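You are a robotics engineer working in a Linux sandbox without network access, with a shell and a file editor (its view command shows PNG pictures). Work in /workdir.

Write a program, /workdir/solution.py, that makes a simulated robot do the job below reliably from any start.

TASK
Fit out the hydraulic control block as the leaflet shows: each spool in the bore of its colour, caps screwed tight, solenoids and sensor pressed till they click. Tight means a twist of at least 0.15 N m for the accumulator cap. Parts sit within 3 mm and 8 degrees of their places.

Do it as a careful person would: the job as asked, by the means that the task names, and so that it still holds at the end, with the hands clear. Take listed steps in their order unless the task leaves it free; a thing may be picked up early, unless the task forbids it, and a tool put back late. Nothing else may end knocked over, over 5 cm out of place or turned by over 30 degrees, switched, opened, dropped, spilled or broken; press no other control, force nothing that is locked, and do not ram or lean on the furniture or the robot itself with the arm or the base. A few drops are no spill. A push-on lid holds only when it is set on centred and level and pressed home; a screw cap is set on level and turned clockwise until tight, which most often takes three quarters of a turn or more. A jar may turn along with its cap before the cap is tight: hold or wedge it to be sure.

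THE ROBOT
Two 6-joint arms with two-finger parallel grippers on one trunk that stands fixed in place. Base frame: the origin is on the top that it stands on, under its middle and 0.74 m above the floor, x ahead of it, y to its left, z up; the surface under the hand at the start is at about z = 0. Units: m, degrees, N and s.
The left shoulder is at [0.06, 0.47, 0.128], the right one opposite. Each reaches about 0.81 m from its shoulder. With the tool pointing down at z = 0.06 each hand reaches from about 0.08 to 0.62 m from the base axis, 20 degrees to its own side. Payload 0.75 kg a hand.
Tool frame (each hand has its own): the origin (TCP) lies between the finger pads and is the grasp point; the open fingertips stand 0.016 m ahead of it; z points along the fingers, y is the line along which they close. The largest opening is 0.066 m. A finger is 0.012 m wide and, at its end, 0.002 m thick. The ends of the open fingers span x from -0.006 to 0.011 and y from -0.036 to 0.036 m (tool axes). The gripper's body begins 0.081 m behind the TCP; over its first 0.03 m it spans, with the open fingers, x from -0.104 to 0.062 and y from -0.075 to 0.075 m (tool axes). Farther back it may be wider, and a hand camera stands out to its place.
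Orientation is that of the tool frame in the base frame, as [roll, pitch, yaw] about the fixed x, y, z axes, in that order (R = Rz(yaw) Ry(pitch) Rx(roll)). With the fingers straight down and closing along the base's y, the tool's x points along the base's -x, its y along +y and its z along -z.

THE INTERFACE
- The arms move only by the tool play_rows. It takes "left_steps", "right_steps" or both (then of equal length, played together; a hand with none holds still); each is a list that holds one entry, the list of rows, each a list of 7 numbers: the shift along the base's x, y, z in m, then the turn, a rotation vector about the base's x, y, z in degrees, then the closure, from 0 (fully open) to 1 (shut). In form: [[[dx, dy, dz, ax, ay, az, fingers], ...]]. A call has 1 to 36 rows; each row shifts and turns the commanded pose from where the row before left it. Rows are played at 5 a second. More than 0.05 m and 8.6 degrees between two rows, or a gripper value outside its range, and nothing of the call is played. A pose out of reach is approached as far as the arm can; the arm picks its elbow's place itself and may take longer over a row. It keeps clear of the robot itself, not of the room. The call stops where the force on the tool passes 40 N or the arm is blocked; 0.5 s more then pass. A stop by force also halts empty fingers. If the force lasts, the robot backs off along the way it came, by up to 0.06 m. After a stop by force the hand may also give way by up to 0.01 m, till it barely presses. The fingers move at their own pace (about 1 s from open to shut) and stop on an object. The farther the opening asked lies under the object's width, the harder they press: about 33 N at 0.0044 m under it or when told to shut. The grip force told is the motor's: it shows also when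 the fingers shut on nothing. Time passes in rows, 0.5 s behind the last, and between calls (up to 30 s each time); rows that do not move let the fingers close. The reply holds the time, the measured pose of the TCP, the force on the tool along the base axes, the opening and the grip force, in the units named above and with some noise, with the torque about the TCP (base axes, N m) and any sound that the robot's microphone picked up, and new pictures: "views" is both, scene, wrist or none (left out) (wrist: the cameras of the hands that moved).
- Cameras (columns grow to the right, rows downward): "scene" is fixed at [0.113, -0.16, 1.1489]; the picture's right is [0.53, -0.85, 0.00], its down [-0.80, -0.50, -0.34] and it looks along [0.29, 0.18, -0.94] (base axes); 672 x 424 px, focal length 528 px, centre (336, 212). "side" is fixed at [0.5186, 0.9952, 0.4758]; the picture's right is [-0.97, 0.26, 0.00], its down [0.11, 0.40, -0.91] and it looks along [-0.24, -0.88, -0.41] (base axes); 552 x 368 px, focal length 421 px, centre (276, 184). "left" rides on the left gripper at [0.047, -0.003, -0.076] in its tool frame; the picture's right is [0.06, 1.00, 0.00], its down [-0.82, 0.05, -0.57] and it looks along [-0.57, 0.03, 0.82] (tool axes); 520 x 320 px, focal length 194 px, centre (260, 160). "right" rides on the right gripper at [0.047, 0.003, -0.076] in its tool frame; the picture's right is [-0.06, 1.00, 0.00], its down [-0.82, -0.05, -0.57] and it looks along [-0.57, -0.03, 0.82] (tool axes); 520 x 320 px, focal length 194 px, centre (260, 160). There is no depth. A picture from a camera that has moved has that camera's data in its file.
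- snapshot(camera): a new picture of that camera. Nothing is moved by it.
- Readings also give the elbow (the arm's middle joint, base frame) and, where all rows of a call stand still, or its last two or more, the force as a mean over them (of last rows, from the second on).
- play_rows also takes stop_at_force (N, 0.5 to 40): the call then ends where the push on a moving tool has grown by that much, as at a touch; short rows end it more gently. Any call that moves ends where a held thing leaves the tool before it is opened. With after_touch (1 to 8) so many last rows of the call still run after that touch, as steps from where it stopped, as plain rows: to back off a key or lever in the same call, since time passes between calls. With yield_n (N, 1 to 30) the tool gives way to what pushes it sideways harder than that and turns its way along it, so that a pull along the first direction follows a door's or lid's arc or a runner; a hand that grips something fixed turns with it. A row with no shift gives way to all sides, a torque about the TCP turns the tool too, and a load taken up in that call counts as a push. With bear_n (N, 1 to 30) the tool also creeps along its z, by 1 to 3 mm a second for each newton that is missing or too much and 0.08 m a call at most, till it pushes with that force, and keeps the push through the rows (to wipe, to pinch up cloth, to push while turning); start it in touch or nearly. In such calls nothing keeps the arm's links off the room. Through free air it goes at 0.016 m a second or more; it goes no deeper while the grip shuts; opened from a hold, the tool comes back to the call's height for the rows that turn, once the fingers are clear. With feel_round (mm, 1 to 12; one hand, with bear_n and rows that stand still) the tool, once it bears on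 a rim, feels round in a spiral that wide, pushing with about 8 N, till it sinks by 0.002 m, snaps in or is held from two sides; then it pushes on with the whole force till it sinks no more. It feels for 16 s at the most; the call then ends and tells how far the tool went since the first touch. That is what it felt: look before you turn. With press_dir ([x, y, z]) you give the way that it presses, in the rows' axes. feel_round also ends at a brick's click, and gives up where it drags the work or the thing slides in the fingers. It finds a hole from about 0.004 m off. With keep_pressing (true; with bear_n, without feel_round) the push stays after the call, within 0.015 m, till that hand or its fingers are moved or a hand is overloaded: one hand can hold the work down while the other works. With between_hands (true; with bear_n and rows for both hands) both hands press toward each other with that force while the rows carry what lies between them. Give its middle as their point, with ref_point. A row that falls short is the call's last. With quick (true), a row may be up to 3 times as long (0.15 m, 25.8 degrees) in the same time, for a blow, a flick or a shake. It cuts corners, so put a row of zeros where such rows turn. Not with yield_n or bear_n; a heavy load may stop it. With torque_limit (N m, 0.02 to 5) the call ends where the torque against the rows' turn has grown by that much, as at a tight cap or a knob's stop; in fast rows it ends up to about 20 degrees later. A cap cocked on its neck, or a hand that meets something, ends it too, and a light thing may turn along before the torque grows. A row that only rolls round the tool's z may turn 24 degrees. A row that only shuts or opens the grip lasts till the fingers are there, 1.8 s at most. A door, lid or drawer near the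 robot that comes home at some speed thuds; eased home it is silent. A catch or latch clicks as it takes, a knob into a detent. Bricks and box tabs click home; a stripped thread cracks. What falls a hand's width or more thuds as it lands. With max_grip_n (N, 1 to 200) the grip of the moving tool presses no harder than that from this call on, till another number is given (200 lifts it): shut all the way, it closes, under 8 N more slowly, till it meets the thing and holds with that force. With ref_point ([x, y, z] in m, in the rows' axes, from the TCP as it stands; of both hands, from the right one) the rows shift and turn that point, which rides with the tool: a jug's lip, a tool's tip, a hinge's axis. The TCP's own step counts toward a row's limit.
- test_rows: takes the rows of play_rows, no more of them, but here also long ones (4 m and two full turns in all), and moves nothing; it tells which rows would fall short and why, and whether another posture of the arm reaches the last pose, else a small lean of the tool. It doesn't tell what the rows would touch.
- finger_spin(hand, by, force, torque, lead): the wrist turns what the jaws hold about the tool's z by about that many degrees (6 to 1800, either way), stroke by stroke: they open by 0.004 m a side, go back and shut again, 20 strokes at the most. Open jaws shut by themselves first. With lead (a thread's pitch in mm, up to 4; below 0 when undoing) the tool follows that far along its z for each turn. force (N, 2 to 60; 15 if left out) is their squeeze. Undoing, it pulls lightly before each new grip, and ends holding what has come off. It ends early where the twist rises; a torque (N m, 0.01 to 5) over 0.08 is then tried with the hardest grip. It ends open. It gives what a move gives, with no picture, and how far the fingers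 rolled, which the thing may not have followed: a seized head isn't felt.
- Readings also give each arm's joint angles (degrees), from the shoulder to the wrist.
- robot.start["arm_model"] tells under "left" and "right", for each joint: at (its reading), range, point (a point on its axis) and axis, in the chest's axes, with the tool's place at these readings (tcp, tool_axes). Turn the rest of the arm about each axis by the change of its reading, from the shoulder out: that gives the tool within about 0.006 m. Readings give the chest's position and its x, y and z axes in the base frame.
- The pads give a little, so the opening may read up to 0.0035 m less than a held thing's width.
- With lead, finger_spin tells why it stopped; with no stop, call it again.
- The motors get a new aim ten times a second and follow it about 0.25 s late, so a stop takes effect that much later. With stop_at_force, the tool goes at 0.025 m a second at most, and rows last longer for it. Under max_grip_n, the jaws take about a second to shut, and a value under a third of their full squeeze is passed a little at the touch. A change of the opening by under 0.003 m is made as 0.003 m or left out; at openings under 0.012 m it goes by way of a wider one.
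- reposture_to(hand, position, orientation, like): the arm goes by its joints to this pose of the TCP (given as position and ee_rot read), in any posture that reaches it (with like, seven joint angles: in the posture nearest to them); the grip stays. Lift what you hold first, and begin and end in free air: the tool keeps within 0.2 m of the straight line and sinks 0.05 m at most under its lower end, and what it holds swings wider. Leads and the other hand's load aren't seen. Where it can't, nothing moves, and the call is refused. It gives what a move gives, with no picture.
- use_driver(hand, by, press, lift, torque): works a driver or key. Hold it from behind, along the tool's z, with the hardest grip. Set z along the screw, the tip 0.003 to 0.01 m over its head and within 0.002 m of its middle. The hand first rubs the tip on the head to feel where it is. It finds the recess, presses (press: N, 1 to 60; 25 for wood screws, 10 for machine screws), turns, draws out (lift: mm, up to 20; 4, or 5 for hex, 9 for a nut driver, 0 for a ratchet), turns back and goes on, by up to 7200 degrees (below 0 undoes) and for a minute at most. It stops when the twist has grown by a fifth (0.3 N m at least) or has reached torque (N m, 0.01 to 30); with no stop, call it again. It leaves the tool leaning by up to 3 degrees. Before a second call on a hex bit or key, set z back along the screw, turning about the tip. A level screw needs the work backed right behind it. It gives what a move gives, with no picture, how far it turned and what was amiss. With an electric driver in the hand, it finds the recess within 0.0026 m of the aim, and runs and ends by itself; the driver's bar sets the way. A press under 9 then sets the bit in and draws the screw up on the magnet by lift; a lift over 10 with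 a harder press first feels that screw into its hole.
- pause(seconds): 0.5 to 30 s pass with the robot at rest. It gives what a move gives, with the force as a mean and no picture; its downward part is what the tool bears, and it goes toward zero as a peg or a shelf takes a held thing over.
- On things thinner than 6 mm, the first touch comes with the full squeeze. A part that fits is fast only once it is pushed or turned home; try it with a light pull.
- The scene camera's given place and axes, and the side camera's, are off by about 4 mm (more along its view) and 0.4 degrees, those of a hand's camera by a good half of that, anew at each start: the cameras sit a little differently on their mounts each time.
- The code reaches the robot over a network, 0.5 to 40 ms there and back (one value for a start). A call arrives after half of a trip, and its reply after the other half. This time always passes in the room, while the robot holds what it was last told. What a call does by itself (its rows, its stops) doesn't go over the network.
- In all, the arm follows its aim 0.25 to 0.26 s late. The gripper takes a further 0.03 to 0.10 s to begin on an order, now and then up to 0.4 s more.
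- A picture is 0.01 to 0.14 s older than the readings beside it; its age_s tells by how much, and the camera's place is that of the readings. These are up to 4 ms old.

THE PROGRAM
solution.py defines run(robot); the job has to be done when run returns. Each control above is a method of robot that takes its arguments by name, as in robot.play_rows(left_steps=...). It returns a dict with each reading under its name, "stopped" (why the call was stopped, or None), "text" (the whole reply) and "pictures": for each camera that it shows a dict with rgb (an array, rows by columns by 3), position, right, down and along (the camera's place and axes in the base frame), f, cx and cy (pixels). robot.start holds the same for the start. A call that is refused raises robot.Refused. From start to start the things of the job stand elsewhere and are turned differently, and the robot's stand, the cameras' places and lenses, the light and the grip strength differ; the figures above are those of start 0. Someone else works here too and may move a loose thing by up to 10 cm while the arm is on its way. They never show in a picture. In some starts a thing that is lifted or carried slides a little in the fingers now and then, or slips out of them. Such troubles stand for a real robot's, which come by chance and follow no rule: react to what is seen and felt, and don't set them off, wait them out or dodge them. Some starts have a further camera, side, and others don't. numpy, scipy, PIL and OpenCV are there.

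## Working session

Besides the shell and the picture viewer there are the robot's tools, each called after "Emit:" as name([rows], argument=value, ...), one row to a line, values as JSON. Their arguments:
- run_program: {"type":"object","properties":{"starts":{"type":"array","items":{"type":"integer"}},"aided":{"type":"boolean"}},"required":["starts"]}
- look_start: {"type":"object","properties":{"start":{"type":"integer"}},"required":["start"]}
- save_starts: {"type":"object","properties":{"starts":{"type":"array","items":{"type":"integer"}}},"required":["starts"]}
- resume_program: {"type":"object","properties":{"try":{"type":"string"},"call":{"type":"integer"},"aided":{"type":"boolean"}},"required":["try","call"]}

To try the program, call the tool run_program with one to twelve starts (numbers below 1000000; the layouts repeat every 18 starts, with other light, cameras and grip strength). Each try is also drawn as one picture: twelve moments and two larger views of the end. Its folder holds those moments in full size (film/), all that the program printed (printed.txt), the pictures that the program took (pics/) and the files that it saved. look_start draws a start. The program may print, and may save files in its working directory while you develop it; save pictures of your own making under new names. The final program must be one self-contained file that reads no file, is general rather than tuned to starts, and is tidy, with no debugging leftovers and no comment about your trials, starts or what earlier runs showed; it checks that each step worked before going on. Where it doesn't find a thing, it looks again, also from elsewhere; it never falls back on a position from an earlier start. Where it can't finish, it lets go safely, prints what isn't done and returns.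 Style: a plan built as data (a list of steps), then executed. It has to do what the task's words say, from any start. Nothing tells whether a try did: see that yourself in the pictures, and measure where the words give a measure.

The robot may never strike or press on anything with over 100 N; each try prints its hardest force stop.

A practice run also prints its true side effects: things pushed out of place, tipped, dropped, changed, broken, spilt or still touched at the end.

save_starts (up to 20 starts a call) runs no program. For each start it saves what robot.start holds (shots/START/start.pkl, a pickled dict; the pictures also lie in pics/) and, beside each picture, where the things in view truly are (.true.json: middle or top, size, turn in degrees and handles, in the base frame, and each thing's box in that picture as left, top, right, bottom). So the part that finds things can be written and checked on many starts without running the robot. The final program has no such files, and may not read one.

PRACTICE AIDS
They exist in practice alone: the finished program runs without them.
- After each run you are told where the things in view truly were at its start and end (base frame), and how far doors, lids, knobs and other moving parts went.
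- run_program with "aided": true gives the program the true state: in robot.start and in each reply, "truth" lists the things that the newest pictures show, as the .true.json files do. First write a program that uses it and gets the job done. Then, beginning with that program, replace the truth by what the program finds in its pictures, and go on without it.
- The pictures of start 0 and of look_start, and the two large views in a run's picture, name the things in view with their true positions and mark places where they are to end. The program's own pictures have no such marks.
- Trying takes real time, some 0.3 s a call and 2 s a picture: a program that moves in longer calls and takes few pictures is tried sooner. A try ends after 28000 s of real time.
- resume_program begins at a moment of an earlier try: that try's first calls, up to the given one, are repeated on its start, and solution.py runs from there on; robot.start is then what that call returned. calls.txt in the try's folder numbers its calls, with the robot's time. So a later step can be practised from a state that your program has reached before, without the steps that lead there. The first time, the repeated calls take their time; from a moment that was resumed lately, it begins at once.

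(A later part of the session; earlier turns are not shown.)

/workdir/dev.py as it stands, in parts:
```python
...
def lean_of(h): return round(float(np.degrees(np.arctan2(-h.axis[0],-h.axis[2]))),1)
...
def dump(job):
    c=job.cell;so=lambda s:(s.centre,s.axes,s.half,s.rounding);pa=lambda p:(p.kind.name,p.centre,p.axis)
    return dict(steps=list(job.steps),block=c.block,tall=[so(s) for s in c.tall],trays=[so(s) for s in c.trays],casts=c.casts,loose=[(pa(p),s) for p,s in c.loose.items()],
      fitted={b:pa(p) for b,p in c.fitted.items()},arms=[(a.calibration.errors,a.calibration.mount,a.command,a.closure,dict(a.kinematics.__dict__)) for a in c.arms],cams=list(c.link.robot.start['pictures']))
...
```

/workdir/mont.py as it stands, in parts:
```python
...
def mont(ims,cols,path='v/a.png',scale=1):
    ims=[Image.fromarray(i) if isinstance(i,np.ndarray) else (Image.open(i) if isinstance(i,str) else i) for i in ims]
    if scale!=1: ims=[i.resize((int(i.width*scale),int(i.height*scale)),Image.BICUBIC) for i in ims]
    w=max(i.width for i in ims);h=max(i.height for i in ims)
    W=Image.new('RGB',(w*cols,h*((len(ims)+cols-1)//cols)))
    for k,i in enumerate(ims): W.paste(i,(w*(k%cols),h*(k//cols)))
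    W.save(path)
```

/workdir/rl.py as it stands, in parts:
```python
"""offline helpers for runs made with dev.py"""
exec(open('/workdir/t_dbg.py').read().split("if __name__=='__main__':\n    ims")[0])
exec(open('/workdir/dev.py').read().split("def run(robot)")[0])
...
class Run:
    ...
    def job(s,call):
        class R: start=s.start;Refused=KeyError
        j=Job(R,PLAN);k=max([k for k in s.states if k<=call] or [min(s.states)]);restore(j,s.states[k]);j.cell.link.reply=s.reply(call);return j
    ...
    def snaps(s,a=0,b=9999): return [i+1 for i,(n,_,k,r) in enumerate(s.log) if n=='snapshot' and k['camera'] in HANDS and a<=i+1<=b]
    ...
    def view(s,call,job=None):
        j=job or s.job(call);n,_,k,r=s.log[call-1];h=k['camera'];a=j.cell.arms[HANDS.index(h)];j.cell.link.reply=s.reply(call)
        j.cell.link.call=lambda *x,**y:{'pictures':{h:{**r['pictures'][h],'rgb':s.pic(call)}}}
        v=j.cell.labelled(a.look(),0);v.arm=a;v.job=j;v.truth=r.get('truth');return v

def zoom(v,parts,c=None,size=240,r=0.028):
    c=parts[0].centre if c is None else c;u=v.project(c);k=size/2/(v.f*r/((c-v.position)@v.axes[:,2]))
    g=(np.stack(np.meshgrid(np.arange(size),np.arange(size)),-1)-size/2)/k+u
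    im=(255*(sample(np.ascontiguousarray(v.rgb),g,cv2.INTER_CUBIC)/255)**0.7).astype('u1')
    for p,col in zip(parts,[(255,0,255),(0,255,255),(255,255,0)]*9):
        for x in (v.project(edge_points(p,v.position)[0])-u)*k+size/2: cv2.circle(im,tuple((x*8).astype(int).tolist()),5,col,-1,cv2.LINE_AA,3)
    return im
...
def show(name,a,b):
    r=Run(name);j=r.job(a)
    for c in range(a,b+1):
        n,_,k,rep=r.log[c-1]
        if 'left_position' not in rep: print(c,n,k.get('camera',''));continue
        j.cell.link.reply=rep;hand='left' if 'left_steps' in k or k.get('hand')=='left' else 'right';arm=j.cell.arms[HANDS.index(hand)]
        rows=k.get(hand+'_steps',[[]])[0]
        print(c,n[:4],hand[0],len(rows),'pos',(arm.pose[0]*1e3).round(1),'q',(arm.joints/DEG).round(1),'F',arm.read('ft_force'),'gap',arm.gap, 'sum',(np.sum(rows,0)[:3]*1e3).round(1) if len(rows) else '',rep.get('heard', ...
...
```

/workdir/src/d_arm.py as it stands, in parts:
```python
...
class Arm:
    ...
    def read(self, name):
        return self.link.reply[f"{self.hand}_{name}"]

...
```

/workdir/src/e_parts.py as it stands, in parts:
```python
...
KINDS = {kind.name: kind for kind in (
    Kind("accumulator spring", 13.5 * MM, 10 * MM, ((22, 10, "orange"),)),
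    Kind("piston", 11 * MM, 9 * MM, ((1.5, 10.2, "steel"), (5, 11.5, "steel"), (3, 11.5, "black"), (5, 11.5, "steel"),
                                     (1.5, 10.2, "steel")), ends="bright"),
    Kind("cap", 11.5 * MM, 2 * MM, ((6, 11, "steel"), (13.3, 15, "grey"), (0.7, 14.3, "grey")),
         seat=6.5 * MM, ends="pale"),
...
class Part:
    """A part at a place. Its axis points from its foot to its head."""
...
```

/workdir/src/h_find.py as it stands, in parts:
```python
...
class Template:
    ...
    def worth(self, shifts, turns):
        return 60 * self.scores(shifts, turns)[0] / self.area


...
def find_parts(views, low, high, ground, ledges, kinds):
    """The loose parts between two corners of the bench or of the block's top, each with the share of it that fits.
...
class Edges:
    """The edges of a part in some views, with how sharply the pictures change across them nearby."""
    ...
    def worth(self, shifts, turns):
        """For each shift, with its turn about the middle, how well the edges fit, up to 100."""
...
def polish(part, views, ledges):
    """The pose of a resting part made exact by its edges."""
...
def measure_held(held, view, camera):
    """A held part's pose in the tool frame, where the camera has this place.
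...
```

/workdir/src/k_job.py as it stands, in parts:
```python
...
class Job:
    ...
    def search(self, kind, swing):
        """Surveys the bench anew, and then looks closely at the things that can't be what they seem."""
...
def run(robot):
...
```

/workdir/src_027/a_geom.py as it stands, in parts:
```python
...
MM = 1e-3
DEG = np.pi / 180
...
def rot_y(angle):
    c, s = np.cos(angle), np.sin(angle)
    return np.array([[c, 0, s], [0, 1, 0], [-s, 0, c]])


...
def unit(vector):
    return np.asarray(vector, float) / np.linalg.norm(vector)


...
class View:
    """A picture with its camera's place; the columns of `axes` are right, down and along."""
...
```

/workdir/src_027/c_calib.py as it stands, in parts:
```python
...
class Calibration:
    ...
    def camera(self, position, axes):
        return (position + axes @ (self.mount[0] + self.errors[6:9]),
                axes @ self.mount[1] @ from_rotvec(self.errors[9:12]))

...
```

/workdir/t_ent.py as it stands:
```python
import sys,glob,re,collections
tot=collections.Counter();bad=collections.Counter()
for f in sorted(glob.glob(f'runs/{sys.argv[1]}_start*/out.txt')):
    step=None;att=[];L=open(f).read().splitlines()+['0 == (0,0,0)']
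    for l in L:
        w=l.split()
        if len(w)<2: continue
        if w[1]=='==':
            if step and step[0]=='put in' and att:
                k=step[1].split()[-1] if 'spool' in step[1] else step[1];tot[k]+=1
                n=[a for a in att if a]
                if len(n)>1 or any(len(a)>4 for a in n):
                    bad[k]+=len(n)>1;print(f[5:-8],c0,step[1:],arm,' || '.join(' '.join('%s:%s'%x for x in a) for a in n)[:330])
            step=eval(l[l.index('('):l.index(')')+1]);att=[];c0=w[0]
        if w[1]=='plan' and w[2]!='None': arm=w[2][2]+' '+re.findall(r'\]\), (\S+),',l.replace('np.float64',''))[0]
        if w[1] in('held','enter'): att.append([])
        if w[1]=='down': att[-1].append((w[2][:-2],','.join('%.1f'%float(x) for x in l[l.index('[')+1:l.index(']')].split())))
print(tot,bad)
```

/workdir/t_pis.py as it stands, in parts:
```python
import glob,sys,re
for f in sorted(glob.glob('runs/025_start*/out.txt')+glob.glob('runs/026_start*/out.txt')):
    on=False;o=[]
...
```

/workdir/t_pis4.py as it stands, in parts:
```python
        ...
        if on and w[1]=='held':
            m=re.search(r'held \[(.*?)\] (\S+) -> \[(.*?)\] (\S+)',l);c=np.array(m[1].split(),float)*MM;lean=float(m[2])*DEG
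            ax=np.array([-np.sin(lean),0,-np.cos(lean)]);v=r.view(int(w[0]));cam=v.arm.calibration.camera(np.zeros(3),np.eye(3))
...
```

```bash
cd /workdir; cat so.sh; W=170 ./so.sh 030_start78 1240 1580 | grep -v "down 5.0\|down 13.0" | cut -c1-170; echo; python3 t_ent.py 030 | grep "start78 1285\|start89 962"
```

```text
#!/bin/bash
# so.sh RUN [from] [to]
awk -v a=${2:-0} -v b=${3:-99999} '($1 ~ /^[0-9]+$/) && $1>=a && $1<=b' runs/$1*/out.txt | sed "s/np.float64//g; s/array//g; s/  */ /g; s/; the commanded pose is now the measured one.*//" | cut -c1-${W:-260}
1240 down 7.0 [-0.69 -0.31 -2.62]
1241 down 7.0 [-1.52 -0.22 -7.57]
1245 truth True []
1245 == ('press home', 'solenoid', 'gold') t1803 real3398
1251 press 10 right 10.0 [ 0.42 -0.48 -0.95] [-1.9, -1.6, 9.0]
1252 ! play_rows {'heard': 'snap'}
1252 press 15 right 10.0 [-0.99 -0.53 -2.18] [-0.8, -1.4, 13.3]
1253 == ('put in', 'strainer', 'strainer') t1827 real3437
1253 plan ('right', 'strainer', ([ 557., -317., 18.]), -20.0, (2.0), None)
1258 found strainer [ 556. -318. 18.] z1.00 s0.75
1258 plan ('right', 'strainer', ([ 556., -318., 18.]), -20.0, (2.0), None)
1262 grip: polish [0.55 0.45 0.31] miss [-0.56 0.56 -0.07]
1266 held [ 1.13 -0. 19.33] -19.6 -> [ 1.07 -0.27 19.96] -19.6 
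1266 enter 0.0 0.0
1270 down 11.0 [-0.1 -0.73 -8.77]
1271 down 11.0 [ 0.04 -0.71 -10.59]
1275 truth True []
1275 == ('push down', 'strainer', 'strainer') t1874 real3551
1284 press 8 left 10.0 [1.55 0.98 0.18] [1.5, -0.7, 10.0]
1285 == ('put in', 'sensor', 'sensor') t1903 real3600
1285 plan ('right', 'sensor', ([ 475., -201., 9.]), -60.0, (7.2), None)
1291 found sensor [ 475. -202. 8.] z-0.06 s0.85
1318 plan ('right', 'sensor', ([ 475., -202., 8.]), -60.0, (9.3), None)
1322 grip: polish [-0. -0.08 0.07] miss [ 0.28 -0.95 0.1 ]
1328 held [-2.32 -0. 16.01] -60.5 -> [-1.59 -0.27 17.05] -59.9 
1328 enter 0.0 0.0
1334 doubted
1337 held [-2.32 -0. 16.01] -60.5 -> [-2.31 0. 16.46] -60.5 
1340 held [-2.31 0. 16.46] -60.5 -> [-2.22 -0.38 16.73] -59.9 
1340 enter 0.0 0.0
1349 held [-2.31 0. 16.46] -60.5 -> [-2.31 -0.38 16.46] -60.5 
1349 enter -1.5 0.0
1357 held [-2.31 0. 16.46] -60.5 -> [-2.47 -0.23 16.15] -62.6 
1357 enter 1.5 0.0
1368 held [-2.31 0. 16.46] -60.5 -> [-2.35 -0.38 16.22] -61.1 
1368 enter 0.0 1.5
1378 held [-2.31 0. 16.46] -60.5 -> [-2.31 -0.27 16.46] -60.5 
1378 enter 0.0 -1.5
1386 doubted
1389 held [-2.31 0. 16.46] -60.5 -> [-2.81 -0.43 16.66] -60.8 
1392 held [-2.81 -0.43 16.66] -60.8 -> [-2.43 -0.32 17.3 ] -60.2 
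1392 enter 0.0 0.0
1403 held [-2.81 -0.43 16.66] -60.8 -> [-2.65 -0.27 16.96] -60.5 
1403 enter -2.0 1.2
1411 held [-2.81 -0.43 16.66] -60.8 -> [-2.53 -0.32 16.57] -61.4 
1411 enter 2.0 -1.2
1420 held [-2.81 -0.43 16.66] -60.8 -> [-2.53 -0.32 16.57] -61.4 
1420 enter -2.0 -1.2
1427 held [-2.81 -0.43 16.66] -60.8 -> [-2.72 -0.32 16.48] -62.9 
1427 enter 2.0 1.2
1434 held [-2.81 -0.43 16.66] -60.8 -> [-2.62 -0.32 16.3 ] -63.2 
1434 enter -4.0 0.0
1442 held [-2.81 -0.43 16.66] -60.8 -> [-3.33 -0.16 16.61] -65.0 
1442 enter 4.0 0.0
1448 TROUBLE the sensor didn't go into its bore
1452 held [-2.81 -0.43 16.66] -60.8 -> [-3.4 -0.32 16.13] -60.8 
1456 == ('put in', 'sensor', 'sensor') t2219 real4331
1484 plan ('right', 'sensor', ([ 240., -120., 10.]), 90.0, (8.0), ([ 0.22, -0.14, 0.01]))
1489 found sensor [ 238. -121. 9.] z-0.03 s0.84
1517 plan ('right', 'sensor', ([ 238., -121., 9.]), 90.0, (8.0), ([ 0.22, -0.14, 0.01]))
1521 grip: polish [-0.07 -0.19 0.1 ] miss [-0.37 -0.44 0.64]
1525 held [ 8.06 0. 13.54] 90.3 -> [ 8.25 -0.27 14.92] 90.3 
1536 plan ('right', 'sensor', ([ 220., -140., 10.]), -45.0, (3.9), None)
1541 found sensor [ 218. -141. 10.] z-0.05 s0.77
1545 plan ('right', 'sensor', ([ 218., -141., 10.]), -45.0, (4.4), None)
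1550 grip: polish [-0.24 0.08 -0.42] miss [0.16 0.26 0.05]
1555 held [-2.51 -0. 18.72] -45.4 -> [-2.34 -0.23 19.47] -45.4 
1555 enter 0.0 0.0
1564 truth True []
1564 == ('press home', 'sensor', 'sensor') t2334 real4541
1569 press 10 right 10.0 [-0.39 0.26 -1.24] [-1.9, -2.5, 9.2]
1570 ! play_rows {'heard': 'snap'}
1570 press 15 right 10.0 [-0.78 -0.01 -2.29] [-1.5, -1.5, 14.2]
1572 DONE real4576

030_start78 1285 ('sensor', 'sensor') r -60.0 5:0.5,0.5,0.0 5:0.9,1.3,0.1 5:1.7,2.2,0.1 || 5:-0.3,0.5,-1.5 5:0.2,0.6,-5.0 13:0.5,0.5,-7.2 13:0.7,0.6,-7.3 13:1.0,0.8,-7.3 || 5:0.8,1.0,-1.2 5:0.9,1.2,-1.6 5:2.2,1.4,-1.5 || 5:-1.0,0.5,0.1 5:0.3,0.6,-0.9 5:1.3,0.5,-6.5 13:1.6,0.7,-6.6 13:1.8,0.9,-6.8 13:1.9,0.9,-6.7 || 5:0.4,-0.9,-1.1 5:0.8,-0.0,-1.9 5:0.7,0.3,-7.0 13:0.9,0.7,-
030_start89 962 ('sensor', 'sensor') r -45.0 5:0.6,0.2,0.2 5:1.4,0.6,0.1 5:1.9,0.8,-0.1 || 5:0.7,-0.1,0.7 5:1.1,-0.0,0.7 5:1.6,0.5,0.5 || 5:1.9,-0.3,0.6 5:2.2,-0.2,0.4 5:2.8,0.0,0.6 || 5:-1.1,1.6,0.8 5:-1.0,1.8,0.6 5:-0.9,1.9,0.5 || 5:0.1,-0.9,0.7 5:0.3,-0.9,0.7 5:0.8,-0.7,0.6 || 5:0.8,1.8,0.7 5:1.8,2.1,0.7 5:2.9,2.5,0.6 || 5:0.8,0.4,0.9 5:1.4,0.6,0.9 5:2.1,0.6,0.8 || 5:2.
```

```bash
cd /workdir; W=170 ./so.sh 030_start89 940 1380 | grep -v "down 5.0\|down 13.0" | cut -c1-190
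```

```text
 942 held [-1.77 -0. 18.58] -36.7 -> [-1.1 0.43 19.14] -37.6 
 942 enter 0.0 0.0
 950 down 11.0 [-0.5 0.02 -9.96]
 954 truth True []
 954 == ('push down', 'strainer', 'strainer') t1766 real3074
 961 press 8 left 10.0 [-0.94 0.17 -0.21] [-1.3, 1.3, 7.7]
 962 == ('put in', 'sensor', 'sensor') t1787 real3093
1000 plan ('right', 'sensor', ([ 505., -124., 9.]), 90.0, (8.9), ([ 0.22, -0.14, 0.01]))
1005 found sensor [ 506. -123. 9.] z-0.02 s0.79
1042 plan ('right', 'sensor', ([ 506., -123., 9.]), 90.0, (8.8), ([ 0.22, -0.14, 0.01]))
1046 grip: polish [-0.62 -0.19 0.14] miss [-0.61 0.07 -1.97]
1047 miss [-0.1 0.3 1.26]
1051 held [ 8.39 -0. 14.11] 90.7 -> [ 8.43 0. 15.64] 91.3 
1059 plan ('right', 'sensor', ([ 220., -140., 10.]), -45.0, (4.0), None)
1064 found sensor [ 224. -139. 10.] z-0.03 s0.79
1065 plan ('right', 'sensor', ([ 224., -139., 10.]), -45.0, (4.1), None)
1070 grip: polish [-0.07 0.02 -0.57] miss [ 0.63 -0.56 -1.43]
1075 held [-2.82 -0. 17.17] -45.5 -> [-2.23 0.27 17.7 ] -45.8 
1075 enter 0.0 0.0
1082 doubted
1085 held [-2.82 -0. 17.17] -45.5 -> [-2.2 -0.5 17.04] -45.8 
1088 held [-2.2 -0.5 17.04] -45.8 -> [-1.73 -0.5 17.06] -45.8 
1088 enter 0.0 0.0
1095 held [-2.2 -0.5 17.04] -45.8 -> [-1.73 -0.5 17.06] -45.8 
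1095 enter -1.5 0.0
1102 held [-2.2 -0.5 17.04] -45.8 -> [-1.89 -0.5 17.2 ] -45.8 
1102 enter 1.5 0.0
1110 held [-2.2 -0.5 17.04] -45.8 -> [-1.76 -0.5 17.27] -45.8 
1110 enter 0.0 1.5
1118 held [-2.2 -0.5 17.04] -45.8 -> [-1.51 -0.5 17.39] -45.5 
1118 enter 0.0 -1.5
1123 doubted
1126 held [-2.2 -0.5 17.04] -45.8 -> [-1.2 0.27 18.01] -46.1 
1130 held [-1.2 0.27 18.01] -46.1 -> [-1.39 0.43 17.91] -46.1 
1130 enter 0.0 0.0
1141 held [-1.2 0.27 18.01] -46.1 -> [-1.47 0.43 18.09] -46.1 
1141 enter -2.0 1.2
1149 held [-1.2 0.27 18.01] -46.1 -> [-1.47 0.43 18.09] -46.1 
1149 enter 2.0 -1.2
1158 held [-1.2 0.27 18.01] -46.1 -> [-1.47 0.43 18.09] -46.1 
1158 enter -2.0 -1.2
1167 held [-1.2 0.27 18.01] -46.1 -> [-1.35 0.27 18.15] -46.1 
1167 enter 2.0 1.2
1176 held [-1.2 0.27 18.01] -46.1 -> [-1.39 0.43 17.91] -46.1 
1176 enter -4.0 0.0
1188 held [-1.2 0.27 18.01] -46.1 -> [-1.29 0.27 18.18] -45.8 
1188 enter 4.0 0.0
1195 TROUBLE the sensor didn't go into its bore
1198 ! play_rows {'stopped': 'stopped in row 31 (right hand): the held thing left the tool
1198 TROUBLE the right arm was stopped in row 31 (right hand): the held thing left the tool
1198 lost at [ 221.09 -143.65 49.01]
1213 found sensor [ 318. -131. 9.] z-0.00 s0.79
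1213 == ('put in', 'sensor', 'sensor') t2146 real3861
1258 plan ('right', 'sensor', ([ 318., -131., 9.]), -180.0, (10.4), ([ 0.16, -0.1 , 0.01]))
1262 found sensor [ 317. -130. 9.] z-0.04 s0.81
1301 plan ('right', 'sensor', ([ 317., -130., 9.]), -180.0, (10.6), ([ 0.16, -0.1 , 0.01]))
1305 grip: polish [-0.03 0.04 -0.13] miss [ 0.1 0.41 -0.33]
1322 plan ('right', 'sensor', ([ 160., -100., 10.]), -38.0, (4.0), None)
1327 found sensor [160. -98. 9.] z-0.03 s0.83
1333 plan ('right', 'sensor', ([160., -98., 9.]), -38.0, (4.9), None)
1337 grip: polish [ 0.06 -0.36 0.12] miss [ 0.14 0.73 -0.95]
1341 held [-2.96 0. 18.95] -38.5 -> [-2.61 0.27 19.8 ] -38.5 
1341 enter 0.0 0.0
1349 truth True []
1349 == ('press home', 'sensor', 'sensor') t2238 real4035
1357 press 10 right 10.0 [-0.17 -0.69 -0.03] [-2.9, -2.6, 8.0]
1358 ! play_rows {'heard': 'snap'}
1358 press 15 right 10.0 [-0.22 -0.8 -0.84] [-3.0, -2.8, 10.8]
1360 DONE real4073
```

```bash
cd /workdir; cat t_ent.py; python3 - <<'E'
import subprocess
o=subprocess.run('python3 t_ent.py 030',shell=True,capture_output=True,text=True).stdout
for l in o.splitlines():
    if 'start78 1285' in l or 'start89 962' in l: print(l)
E
W=100 ./so.sh 030_start78 1328 1448 | grep "down\|enter" | awk '{ if($2=="enter") printf "\nE %s %s: ",$3,$4; else {$1="";$2="";printf "%s",$0}}'; echo;  W=100 ./so.sh 030_start89 1075 1195 | grep "down\|enter" | awk '{ if($2=="enter") printf "\nE %s %s: ",$3,$4; else {$1="";$2="";printf "%s",$0}}'
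```

```text
import sys,glob,re,collections
tot=collections.Counter();bad=collections.Counter()
for f in sorted(glob.glob(f'runs/{sys.argv[1]}_start*/out.txt')):
    step=None;att=[];L=open(f).read().splitlines()+['0 == (0,0,0)']
    for l in L:
        w=l.split()
        if len(w)<2: continue
        if w[1]=='==':
            if step and step[0]=='put in' and att:
                k=step[1].split()[-1] if 'spool' in step[1] else step[1];tot[k]+=1
                n=[a for a in att if a]
                if len(n)>1 or any(len(a)>4 for a in n):
                    bad[k]+=len(n)>1;print(f[5:-8],c0,step[1:],arm,' || '.join(' '.join('%s:%s'%x for x in a) for a in n)[:330])
            step=eval(l[l.index('('):l.index(')')+1]);att=[];c0=w[0]
        if w[1]=='plan' and w[2]!='None': arm=w[2][2]+' '+re.findall(r'\]\), (\S+),',l.replace('np.float64',''))[0]
        if w[1] in('held','enter'): att.append([])
        if w[1]=='down': att[-1].append((w[2][:-2],','.join('%.1f'%float(x) for x in l[l.index('[')+1:l.index(']')].split())))
print(tot,bad)
030_start78 1285 ('sensor', 'sensor') r -60.0 5:0.5,0.5,0.0 5:0.9,1.3,0.1 5:1.7,2.2,0.1 || 5:-0.3,0.5,-1.5 5:0.2,0.6,-5.0 13:0.5,0.5,-7.2 13:0.7,0.6,-7.3 13:1.0,0.8,-7.3 || 5:0.8,1.0,-1.2 5:0.9,1.2,-1.6 5:2.2,1.4,-1.5 || 5:-1.0,0.5,0.1 5:0.3,0.6,-0.9 5:1.3,0.5,-6.5 13:1.6,0.7,-6.6 13:1.8,0.9,-6.8 13:1.9,0.9,-6.7 || 5:0.4,-0.9,-1.1 5:0.8,-0.0,-1.9 5:0.7,0.3,-7.0 13:0.9,0.7,-
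030_start89 962 ('sensor', 'sensor') r -45.0 5:0.6,0.2,0.2 5:1.4,0.6,0.1 5:1.9,0.8,-0.1 || 5:0.7,-0.1,0.7 5:1.1,-0.0,0.7 5:1.6,0.5,0.5 || 5:1.9,-0.3,0.6 5:2.2,-0.2,0.4 5:2.8,0.0,0.6 || 5:-1.1,1.6,0.8 5:-1.0,1.8,0.6 5:-0.9,1.9,0.5 || 5:0.1,-0.9,0.7 5:0.3,-0.9,0.7 5:0.8,-0.7,0.6 || 5:0.8,1.8,0.7 5:1.8,2.1,0.7 5:2.9,2.5,0.6 || 5:0.8,0.4,0.9 5:1.4,0.6,0.9 5:2.1,0.6,0.8 || 5:2.

E 0.0 0.0:   5.0 [0.5 0.52 0.04]  5.0 [0.9 1.34 0.06]  5.0 [1.69 2.25 0.07]
E 0.0 0.0:   5.0 [-0.29 0.54 -1.46]  5.0 [ 0.21 0.62 -5. ]  13.0 [ 0.5 0.51 -7.15]  13.0 [ 0.72 0.62 -7.26]  13.0 [ 1.04 0.75 -7.3 ]
E -1.5 0.0:   5.0 [ 0.82 0.98 -1.19]  5.0 [ 0.89 1.21 -1.55]  5.0 [ 2.18 1.43 -1.5 ]
E 1.5 0.0:   5.0 [-1. 0.46 0.15]  5.0 [ 0.26 0.62 -0.92]  5.0 [ 1.32 0.49 -6.45]  13.0 [ 1.57 0.67 -6.61]  13.0 [ 1.83 0.89 -6.78]  13.0 [ 1.92 0.9 -6.72]
E 0.0 1.5:   5.0 [ 0.39 -0.94 -1.07]  5.0 [ 0.8 -0.04 -1.86]  5.0 [ 0.74 0.28 -6.97]  13.0 [ 0.89 0.71 -7.04]  13.0 [ 1.02 0.57 -7.13]  13.0 [ 1.21 0.59 -7.27]
E 0.0 -1.5:   5.0 [-0.02 1.26 -1.3 ]  5.0 [ 0.66 0.32 -5.02]  13.0 [ 0.72 0.36 -7.3 ]  13.0 [ 0.84 0.47 -7.41]  13.0 [ 0.94 0.59 -7.54]
E 0.0 0.0:   5.0 [-0.17 1.41 -0.71]  5.0 [ 0.3 1.7 -0.89]  5.0 [ 0.4 1.86 -1.24]
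E -2.0 1.2:   5.0 [ 1.42 0.71 -0.89]  5.0 [ 1.24 1.16 -0.85]  5.0 [ 0.81 1.46 -2. ]
E 2.0 -1.2:   5.0 [-2.73 2.32 0.15]  5.0 [-2.17 2.84 0.27]  5.0 [ 0.25 1.97 -1.92]
E -2.0 -1.2:   5.0 [ 1.62 1.72 -1.34]  5.0 [ 1.98 2.06 -1.46]  5.0 [ 2.01 2.09 -1.76]
E 2.0 1.2:   5.0 [-1.12 -0.56 0.05]  5.0 [-0.64 0.43 -0.63]  5.0 [ 0.95 1.33 -2.8 ]
E -4.0 0.0:   5.0 [ 3.1 1.66 -1.2 ]  5.0 [ 3.1 1.99 -1.55]  5.0 [ 3.46 2.19 -2.02]
E 4.0 0.0:   5.0 [-3.18 -0.33 0.1 ]  5.0 [-2.85 0.1 0.01]  5.0 [-1.96 1.03 -0.23]

E 0.0 0.0:   5.0 [0.64 0.25 0.16]  5.0 [1.43 0.56 0.06]  5.0 [ 1.94 0.83 -0.05]
E 0.0 0.0:   5.0 [ 0.68 -0.06 0.68]  5.0 [ 1.08 -0.01 0.68]  5.0 [1.59 0.46 0.45]
E -1.5 0.0:   5.0 [ 1.86 -0.28 0.56]  5.0 [ 2.24 -0.16 0.39]  5.0 [2.8 0.01 0.62]
E 1.5 0.0:   5.0 [-1.05 1.61 0.75]  5.0 [-1.02 1.8 0.57]  5.0 [-0.88 1.91 0.5 ]
E 0.0 1.5:   5.0 [ 0.09 -0.9 0.74]  5.0 [ 0.28 -0.88 0.7 ]  5.0 [ 0.78 -0.71 0.57]
E 0.0 -1.5:   5.0 [0.83 1.81 0.72]  5.0 [1.79 2.08 0.69]  5.0 [2.89 2.55 0.56]
E 0.0 0.0:   5.0 [0.82 0.43 0.9 ]  5.0 [1.41 0.57 0.88]  5.0 [2.1 0.6 0.76]
E -2.0 1.2:   5.0 [ 2.42 -1.22 1.01]  5.0 [ 3.41 -1.08 0.99]  5.0 [ 4.16 -0.72 0.91]
E 2.0 -1.2:   5.0 [-0.7 2.74 1.09]  5.0 [-0.53 2.82 1.07]  5.0 [-0.5 3.24 0.71]
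E -2.0 -1.2:   5.0 [3.21 0.75 1.01]  5.0 [3.67 0.81 0.96]  5.0 [4.43 1.19 0.77]
E 2.0 1.2:   5.0 [-2.11 0.53 0.72]  5.0 [-1.56 1.1 0.59]  5.0 [-1.43 1.19 0.54]
E -4.0 0.0:   5.0 [ 4.5 -1.02 0.82]  5.0 [ 4.83 -0.92 0.72]  5.0 [ 6.06 -0.38 0.78]
E 4.0 0.0:   5.0 [-2.83 2.5 0.29]  5.0 [-2.7 2.81 0.23]  5.0 [-2.89 3.27 0.17]
```

```bash
cd /workdir; cat > t_s1.py <<'E'
exec(open('rl.py').read())
import re
r=Run('030_start89');ims=[]
for c,cen,lean in ((1075,(-2.23,.27,17.7),-45.8),(1085,(-2.2,-.5,17.04),-45.8),(1126,(-1.2,.27,18),-46.1),(1341,(-2.6,.27,19.8),-38.5)):
    v=r.view(c);cam=v.arm.calibration.camera(np.zeros(3),np.eye(3));vv=replace(v,position=cam[0],axes=cam[1]);l=lean*DEG
    p=Part(KINDS['sensor'],np.array(cen)*MM,np.array([-np.sin(l),0,-np.cos(l)]));ims.append(np.vstack([zoom(vv,[],p.centre,350,0.04),zoom(vv,[p],p.centre,350,0.04)]));print(c,v.gap)
mont(ims,4)
show('030_start89',1066,1083)
E
python3 t_s1.py
```

```text
1075 0.0156
1085 0.0156
1126 0.0156
1341 0.0156
1066 play r 2 pos [ 285.9 -139.8   93.4] q [  40.3   32.5   79.7   32.4  102.5 -141.2] F [1.8, 1.0, -0.2] gap 0.0304 sum [0. 0. 0.] 
1067 play r 36 pos [ 235.6 -125.   122.1] q [ 64.   29.3  74.4  -1.7 109.1  98.5] F [0.2, 0.3, -3.6] gap 0.0304 sum [-56.   10.   29.9] 
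1068 play r 19 pos [ 224.6 -122.5   51.9] q [ 70.2  41.1  73.7 -11.  109.7 161.7] F [2.2, 5.5, 0.8] gap 0.0304 sum [-11.2   1.1 -81.5] 
1069 snapshot right
1070 play r 10 pos [ 224.6 -124.5   18.8] q [ 70.2  44.1  75.2 -10.8 105.6 162.3] F [-1.0, -5.2, -0.6] gap 0.0304 sum [ -0.    0.8 -30.3] 
1071 play r 2 pos [ 224.6 -124.2   19.1] q [ 70.2  44.   75.1 -10.8 105.6 162.3] F [-1.4, -5.1, -0.6] gap 0.0156 sum [0. 0. 0.] 
1072 play r 10 pos [ 224.3 -122.4   50.1] q [ 70.3  41.2  73.8 -11.  109.5 161.8] F [3.3, 6.1, -1.2] gap 0.0156 sum [ 0.  -0.8 30.3] 
1073 play r 36 pos [333.  -24.7 128. ] q [ 71.7  41.1  56.8 -38.   95.2 -54.6] F [-3.1, -10.5, -0.3] gap 0.0156 sum [112.9  95.5  69.5] 
1074 play r 7 pos [342.3 -16.5 127.5] q [ 71.7  42.2  55.7 -40.6  93.3 -75.4] F [1.7, 7.9, 0.6] gap 0.0156 sum [9.2 5.3 8.2] 
1075 snapshot right
1076 play r 6 pos [342.2 -16.1 122.1] q [ 71.7  41.3  58.2 -40.4  90.8 -73.3] F [0.5, 1.8, -0.7] gap 0.0156 sum [ 0.1  0.3 -5. ] 
1077 play r 4 pos [342.1 -16.4 122.3] q [ 71.7  41.4  58.1 -40.4  91.1 -73.2] F [-1.1, -5.8, -3.0] gap 0.0156 sum [ 0.1  0.1 -0.2] 
1078 play r 4 pos [342.  -17.5 121.2] q [ 71.7  41.2  58.6 -40.4  90.9 -73. ] F [-0.4, -0.5, -1.4] gap 0.0156 sum [-0.1  0.   0.1] 
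1079 play r 9 pos [342.3 -17.3 110.7] q [ 71.8  42.6  58.5 -40.7  90.9 -73. ] F [-0.3, 0.9, 1.5] gap 0.0156 sum [  0.   -0.7 -16.9] 
1080 play r 6 pos [343.  -16.9 110.5] q [ 71.8  42.7  58.4 -41.   90.9 -73.3] F [-2.6, -9.5, -1.3] gap 0.0156 sum [ 0.4  0.3 -2.1] 
1081 play r 7 pos [343.2 -16.4 110.3] q [ 71.9  43.   58.1 -41.6  91.2 -73.2] F [-1.6, -0.2, 4.0] gap 0.0156 sum [ 0.7  0.3 -2. ] 
1082 play r 7 pos [342.4 -16.3 127.3] q [ 71.8  42.3  55.8 -40.7  93.3 -75.4] F [1.7, 4.7, -0.4] gap 0.0156 sum [-1.2 -0.3 26.1] 
1083 play r 36 pos [ 334.9 -450.6  202.5] q [  4.7 -15.7 111.8  -0.4  84.    3.2] F [6.3, 0.8, 1.9] gap 0.0156 sum [ -12.2 -423.9   70.1] 
```

View /workdir/v/a.png

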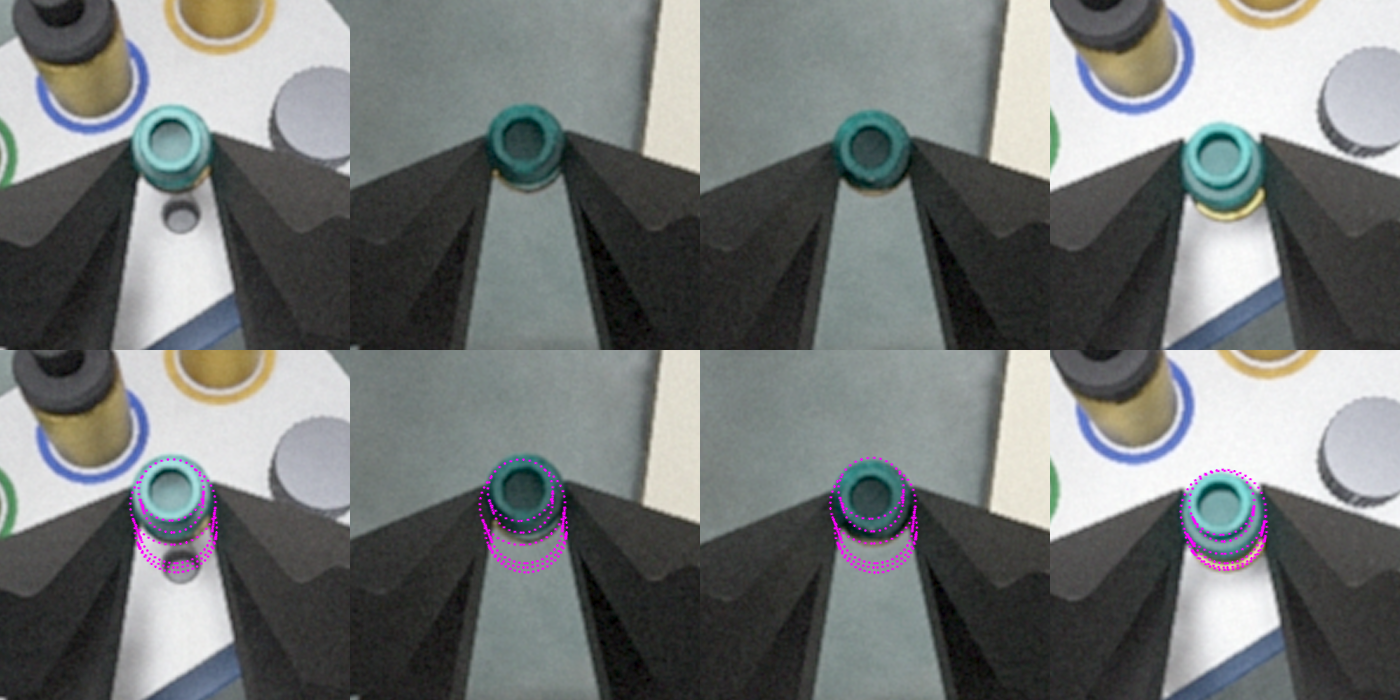

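```bash
cd /workdir; cat > t_s2.py <<'E'
exec(open('rl.py').read())
def land(p,vv,cam,leans=np.arange(-27,28,3)):
    sight=unit((p.centre-cam[0])*[1,0,1]);ways=np.array([np.cross([0,1,0],sight),[0,1,0],sight]);o=[]
    for d in leans:
        q=replace(p,axis=rot_y(d*DEG)@p.axis)
        tr=np.stack(np.meshgrid(np.arange(-7,7.1,.35)*MM,np.array([-.5,0,.5])*MM,np.arange(-4,4.1,1)*MM),-1).reshape(-1,3);sh=tr@ways
        f=Edges(q,[vv]).worth(sh,np.tile(np.eye(3),(len(sh),1,1)));b=f.argmax()
        f0=Edges(p,[vv]).worth(sh,np.tile(rot_y(d*DEG),(len(sh),1,1)))
        o.append((lean_of(q),f[b],f0.max(),tr[b]*1e3,replace(q,centre=q.centre+sh[b])))
    return o
if __name__=='__main__':
  r=Run('030_start89');ims=[]
  for c,cen,lean in ((1075,(-2.8,0,17.2),-45.5),(1085,(-2.8,0,17.2),-45.5),(1341,(-2.96,0,18.95),-38.5)):
    v=r.view(c);cam=v.arm.calibration.camera(np.zeros(3),np.eye(3));vv=replace(v,position=cam[0],axes=cam[1]);l=lean*DEG
    p=Part(KINDS['sensor'],np.array(cen)*MM,np.array([-np.sin(l),0,-np.cos(l)]));o=land(p,vv,cam)
    print(c,' '.join('%.0f:%.0f/%.0f(%.1f)'%(a,b,b0,t[0]) for a,b,b0,t,_ in o));q=max(o,key=lambda x:x[1])[4]
    ims.append(np.vstack([zoom(vv,[],p.centre,350,0.025),zoom(vv,[q],p.centre,350,0.025)]))
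  mont(ims,4)
E
python3 t_s2.py
```

```text
1075 -72:26/26(3.8) -70:26/26(4.2) -66:26/28(-6.3) -64:27/28(1.0) -60:27/29(-4.6) -58:28/28(6.6) -54:29/27(-1.1) -52:28/27(-0.7) -48:29/28(0.3) -46:31/31(1.0) -42:30/30(2.1) -40:29/29(2.8) -36:29/28(4.5) -34:30/32(1.4) -30:39/32(2.1) -28:33/29(3.5) -24:33/31(4.2) -22:33/30(7.0) -18:32/29(6.3)
1085 -72:25/29(-7.0) -70:25/29(-6.0) -66:26/28(-5.3) -64:25/27(-4.6) -60:26/26(-3.2) -58:26/26(-2.1) -54:26/26(-0.0) -52:27/26(0.7) -48:28/27(1.7) -46:26/26(2.4) -42:27/26(7.0) -40:28/27(7.0) -36:29/28(4.9) -34:31/31(5.9) -30:34/32(2.1) -28:30/32(5.2) -24:34/30(5.9) -22:34/31(7.0) -18:31/29(7.0)
1341 -66:28/30(5.9) -62:32/31(6.6) -60:32/32(7.0) -56:29/33(6.6) -54:30/33(0.7) -50:30/32(3.8) -48:30/32(-3.9) -44:33/33(-0.7) -42:38/38(-0.0) -38:36/36(0.7) -36:40/38(1.7) -32:37/37(-0.0) -30:44/39(1.4) -26:44/38(2.1) -24:39/36(2.4) -20:35/37(3.1) -18:33/37(3.1) -14:32/36(3.8) -12:31/38(2.8)
```

View /workdir/v/a.png

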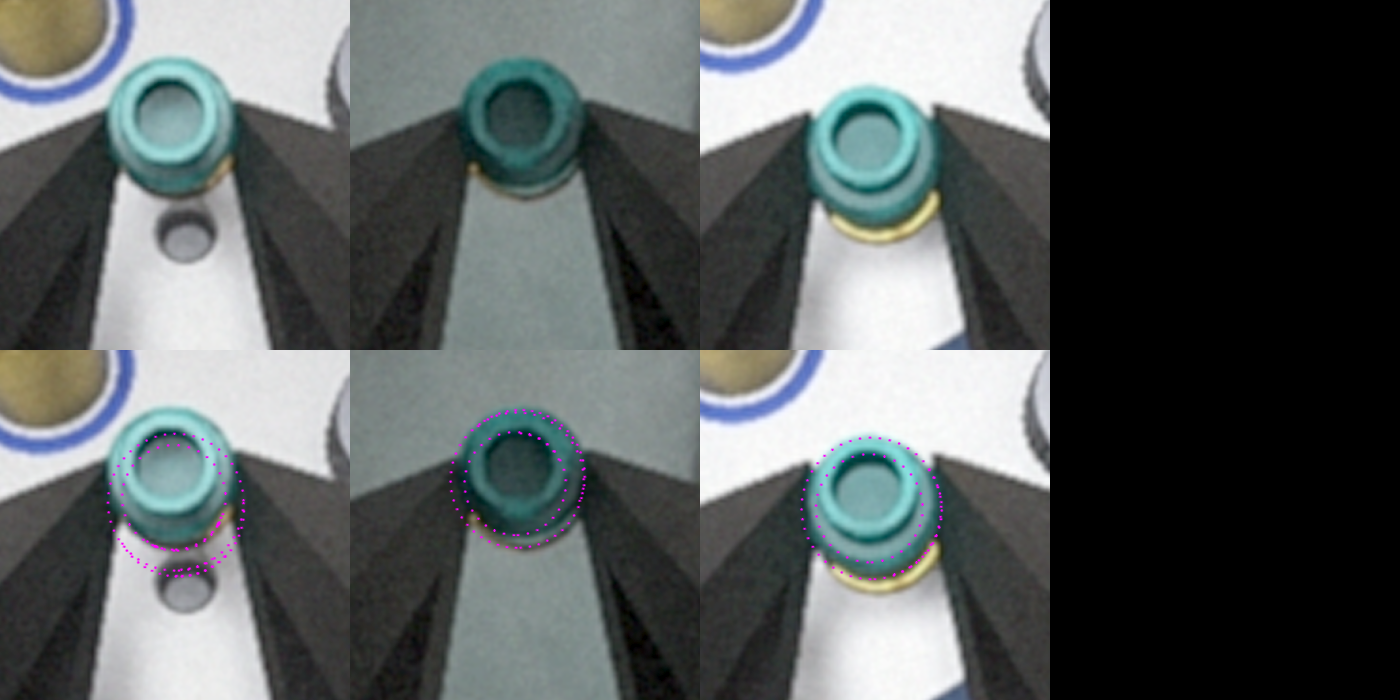

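```bash
cd /workdir; cat > t_s3.py <<'E'
"""collect sensor views: bench close-ups and held"""
exec(open('rl.py').read())
import re
D=[]
for f in sorted(glob.glob('runs/026_start*/out.txt')+glob.glob('runs/030_start*/out.txt')):
    name=f.split('/')[1];r=Run(name);on=False;first=None;prev=None
    for l in open(f):
        w=l.split()
        if len(w)<2 or not w[0].isdigit(): continue
        if w[1]=='==': on="'put in', 'sensor'" in l
        if not on: continue
        if w[1]=='plan': prev=int(w[0])
        if w[1]=='found' and 'sensor' in l and prev:
            S=r.snaps(prev+1,int(w[0]));m=re.search(r'sensor \[(.*?)\]',l);c=np.array(m[1].split(),float)*MM
            if len(S)==2:
                j=r.job(prev);V=[r.view(k,j) for k in S];F=find_parts(V,c[:2]-.03,c[:2]+.03,0,j.cell.ledges,[KINDS['sensor']])
                for p in list(F)[:1]: D.append(dict(name=name,call=S[0],t='bench',c=p.centre,a=p.axis,V=[{k:x for k,x in v.__dict__.items() if k in View.__dataclass_fields__} for v in V]))
        if w[1]=='grip:': first=None;n=0
        if w[1]=='enter': n=9
        if w[1]=='held' and n<2:
            n+=1;m=re.search(r'held \[(.*?)\] (\S+) ->',l);c=np.array(m[1].split(),float)*MM;lean=float(m[2])*DEG
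            v=r.view(int(w[0]));cam=v.arm.calibration.camera(np.zeros(3),np.eye(3));v=replace(v,position=cam[0],axes=cam[1])
            D.append(dict(name=name,call=int(w[0]),t='held',c=c,a=np.array([-np.sin(lean),0,-np.cos(lean)]),V=[{k:x for k,x in v.__dict__.items() if k in View.__dataclass_fields__}]))
pickle.dump(D,open('/tmp/sens.pkl','wb'));print(len(D))
ims=[]
for d in [d for d in D if d['t']=='bench'][::5][:6]:
    p=Part(KINDS['sensor'],d['c'],d['a']);V=[View(**x) for x in d['V']];p=polish(p,V,[]);v=min(V,key=lambda v:abs(unit(v.position-p.centre)@p.axis));ims.append(np.vstack([zoom(v,[],p.centre,260,0.026),zoom(v,[p],p.centre,260,0.026)]))
for d in [d for d in D if d['t']=='held'][::6][:6]:
    p=Part(KINDS['sensor'],d['c'],d['a']);v=View(**d['V'][0]);p=measure_held(p,v,(v.position,v.axes));ims.append(np.vstack([zoom(v,[],p.centre,260,0.026),zoom(v,[p],p.centre,260,0.026)]))
mont(ims,6)
E
time python3 t_s3.py
```

```text
75
real	0m26.827s
user	0m24.989s
sys	0m2.090s
```

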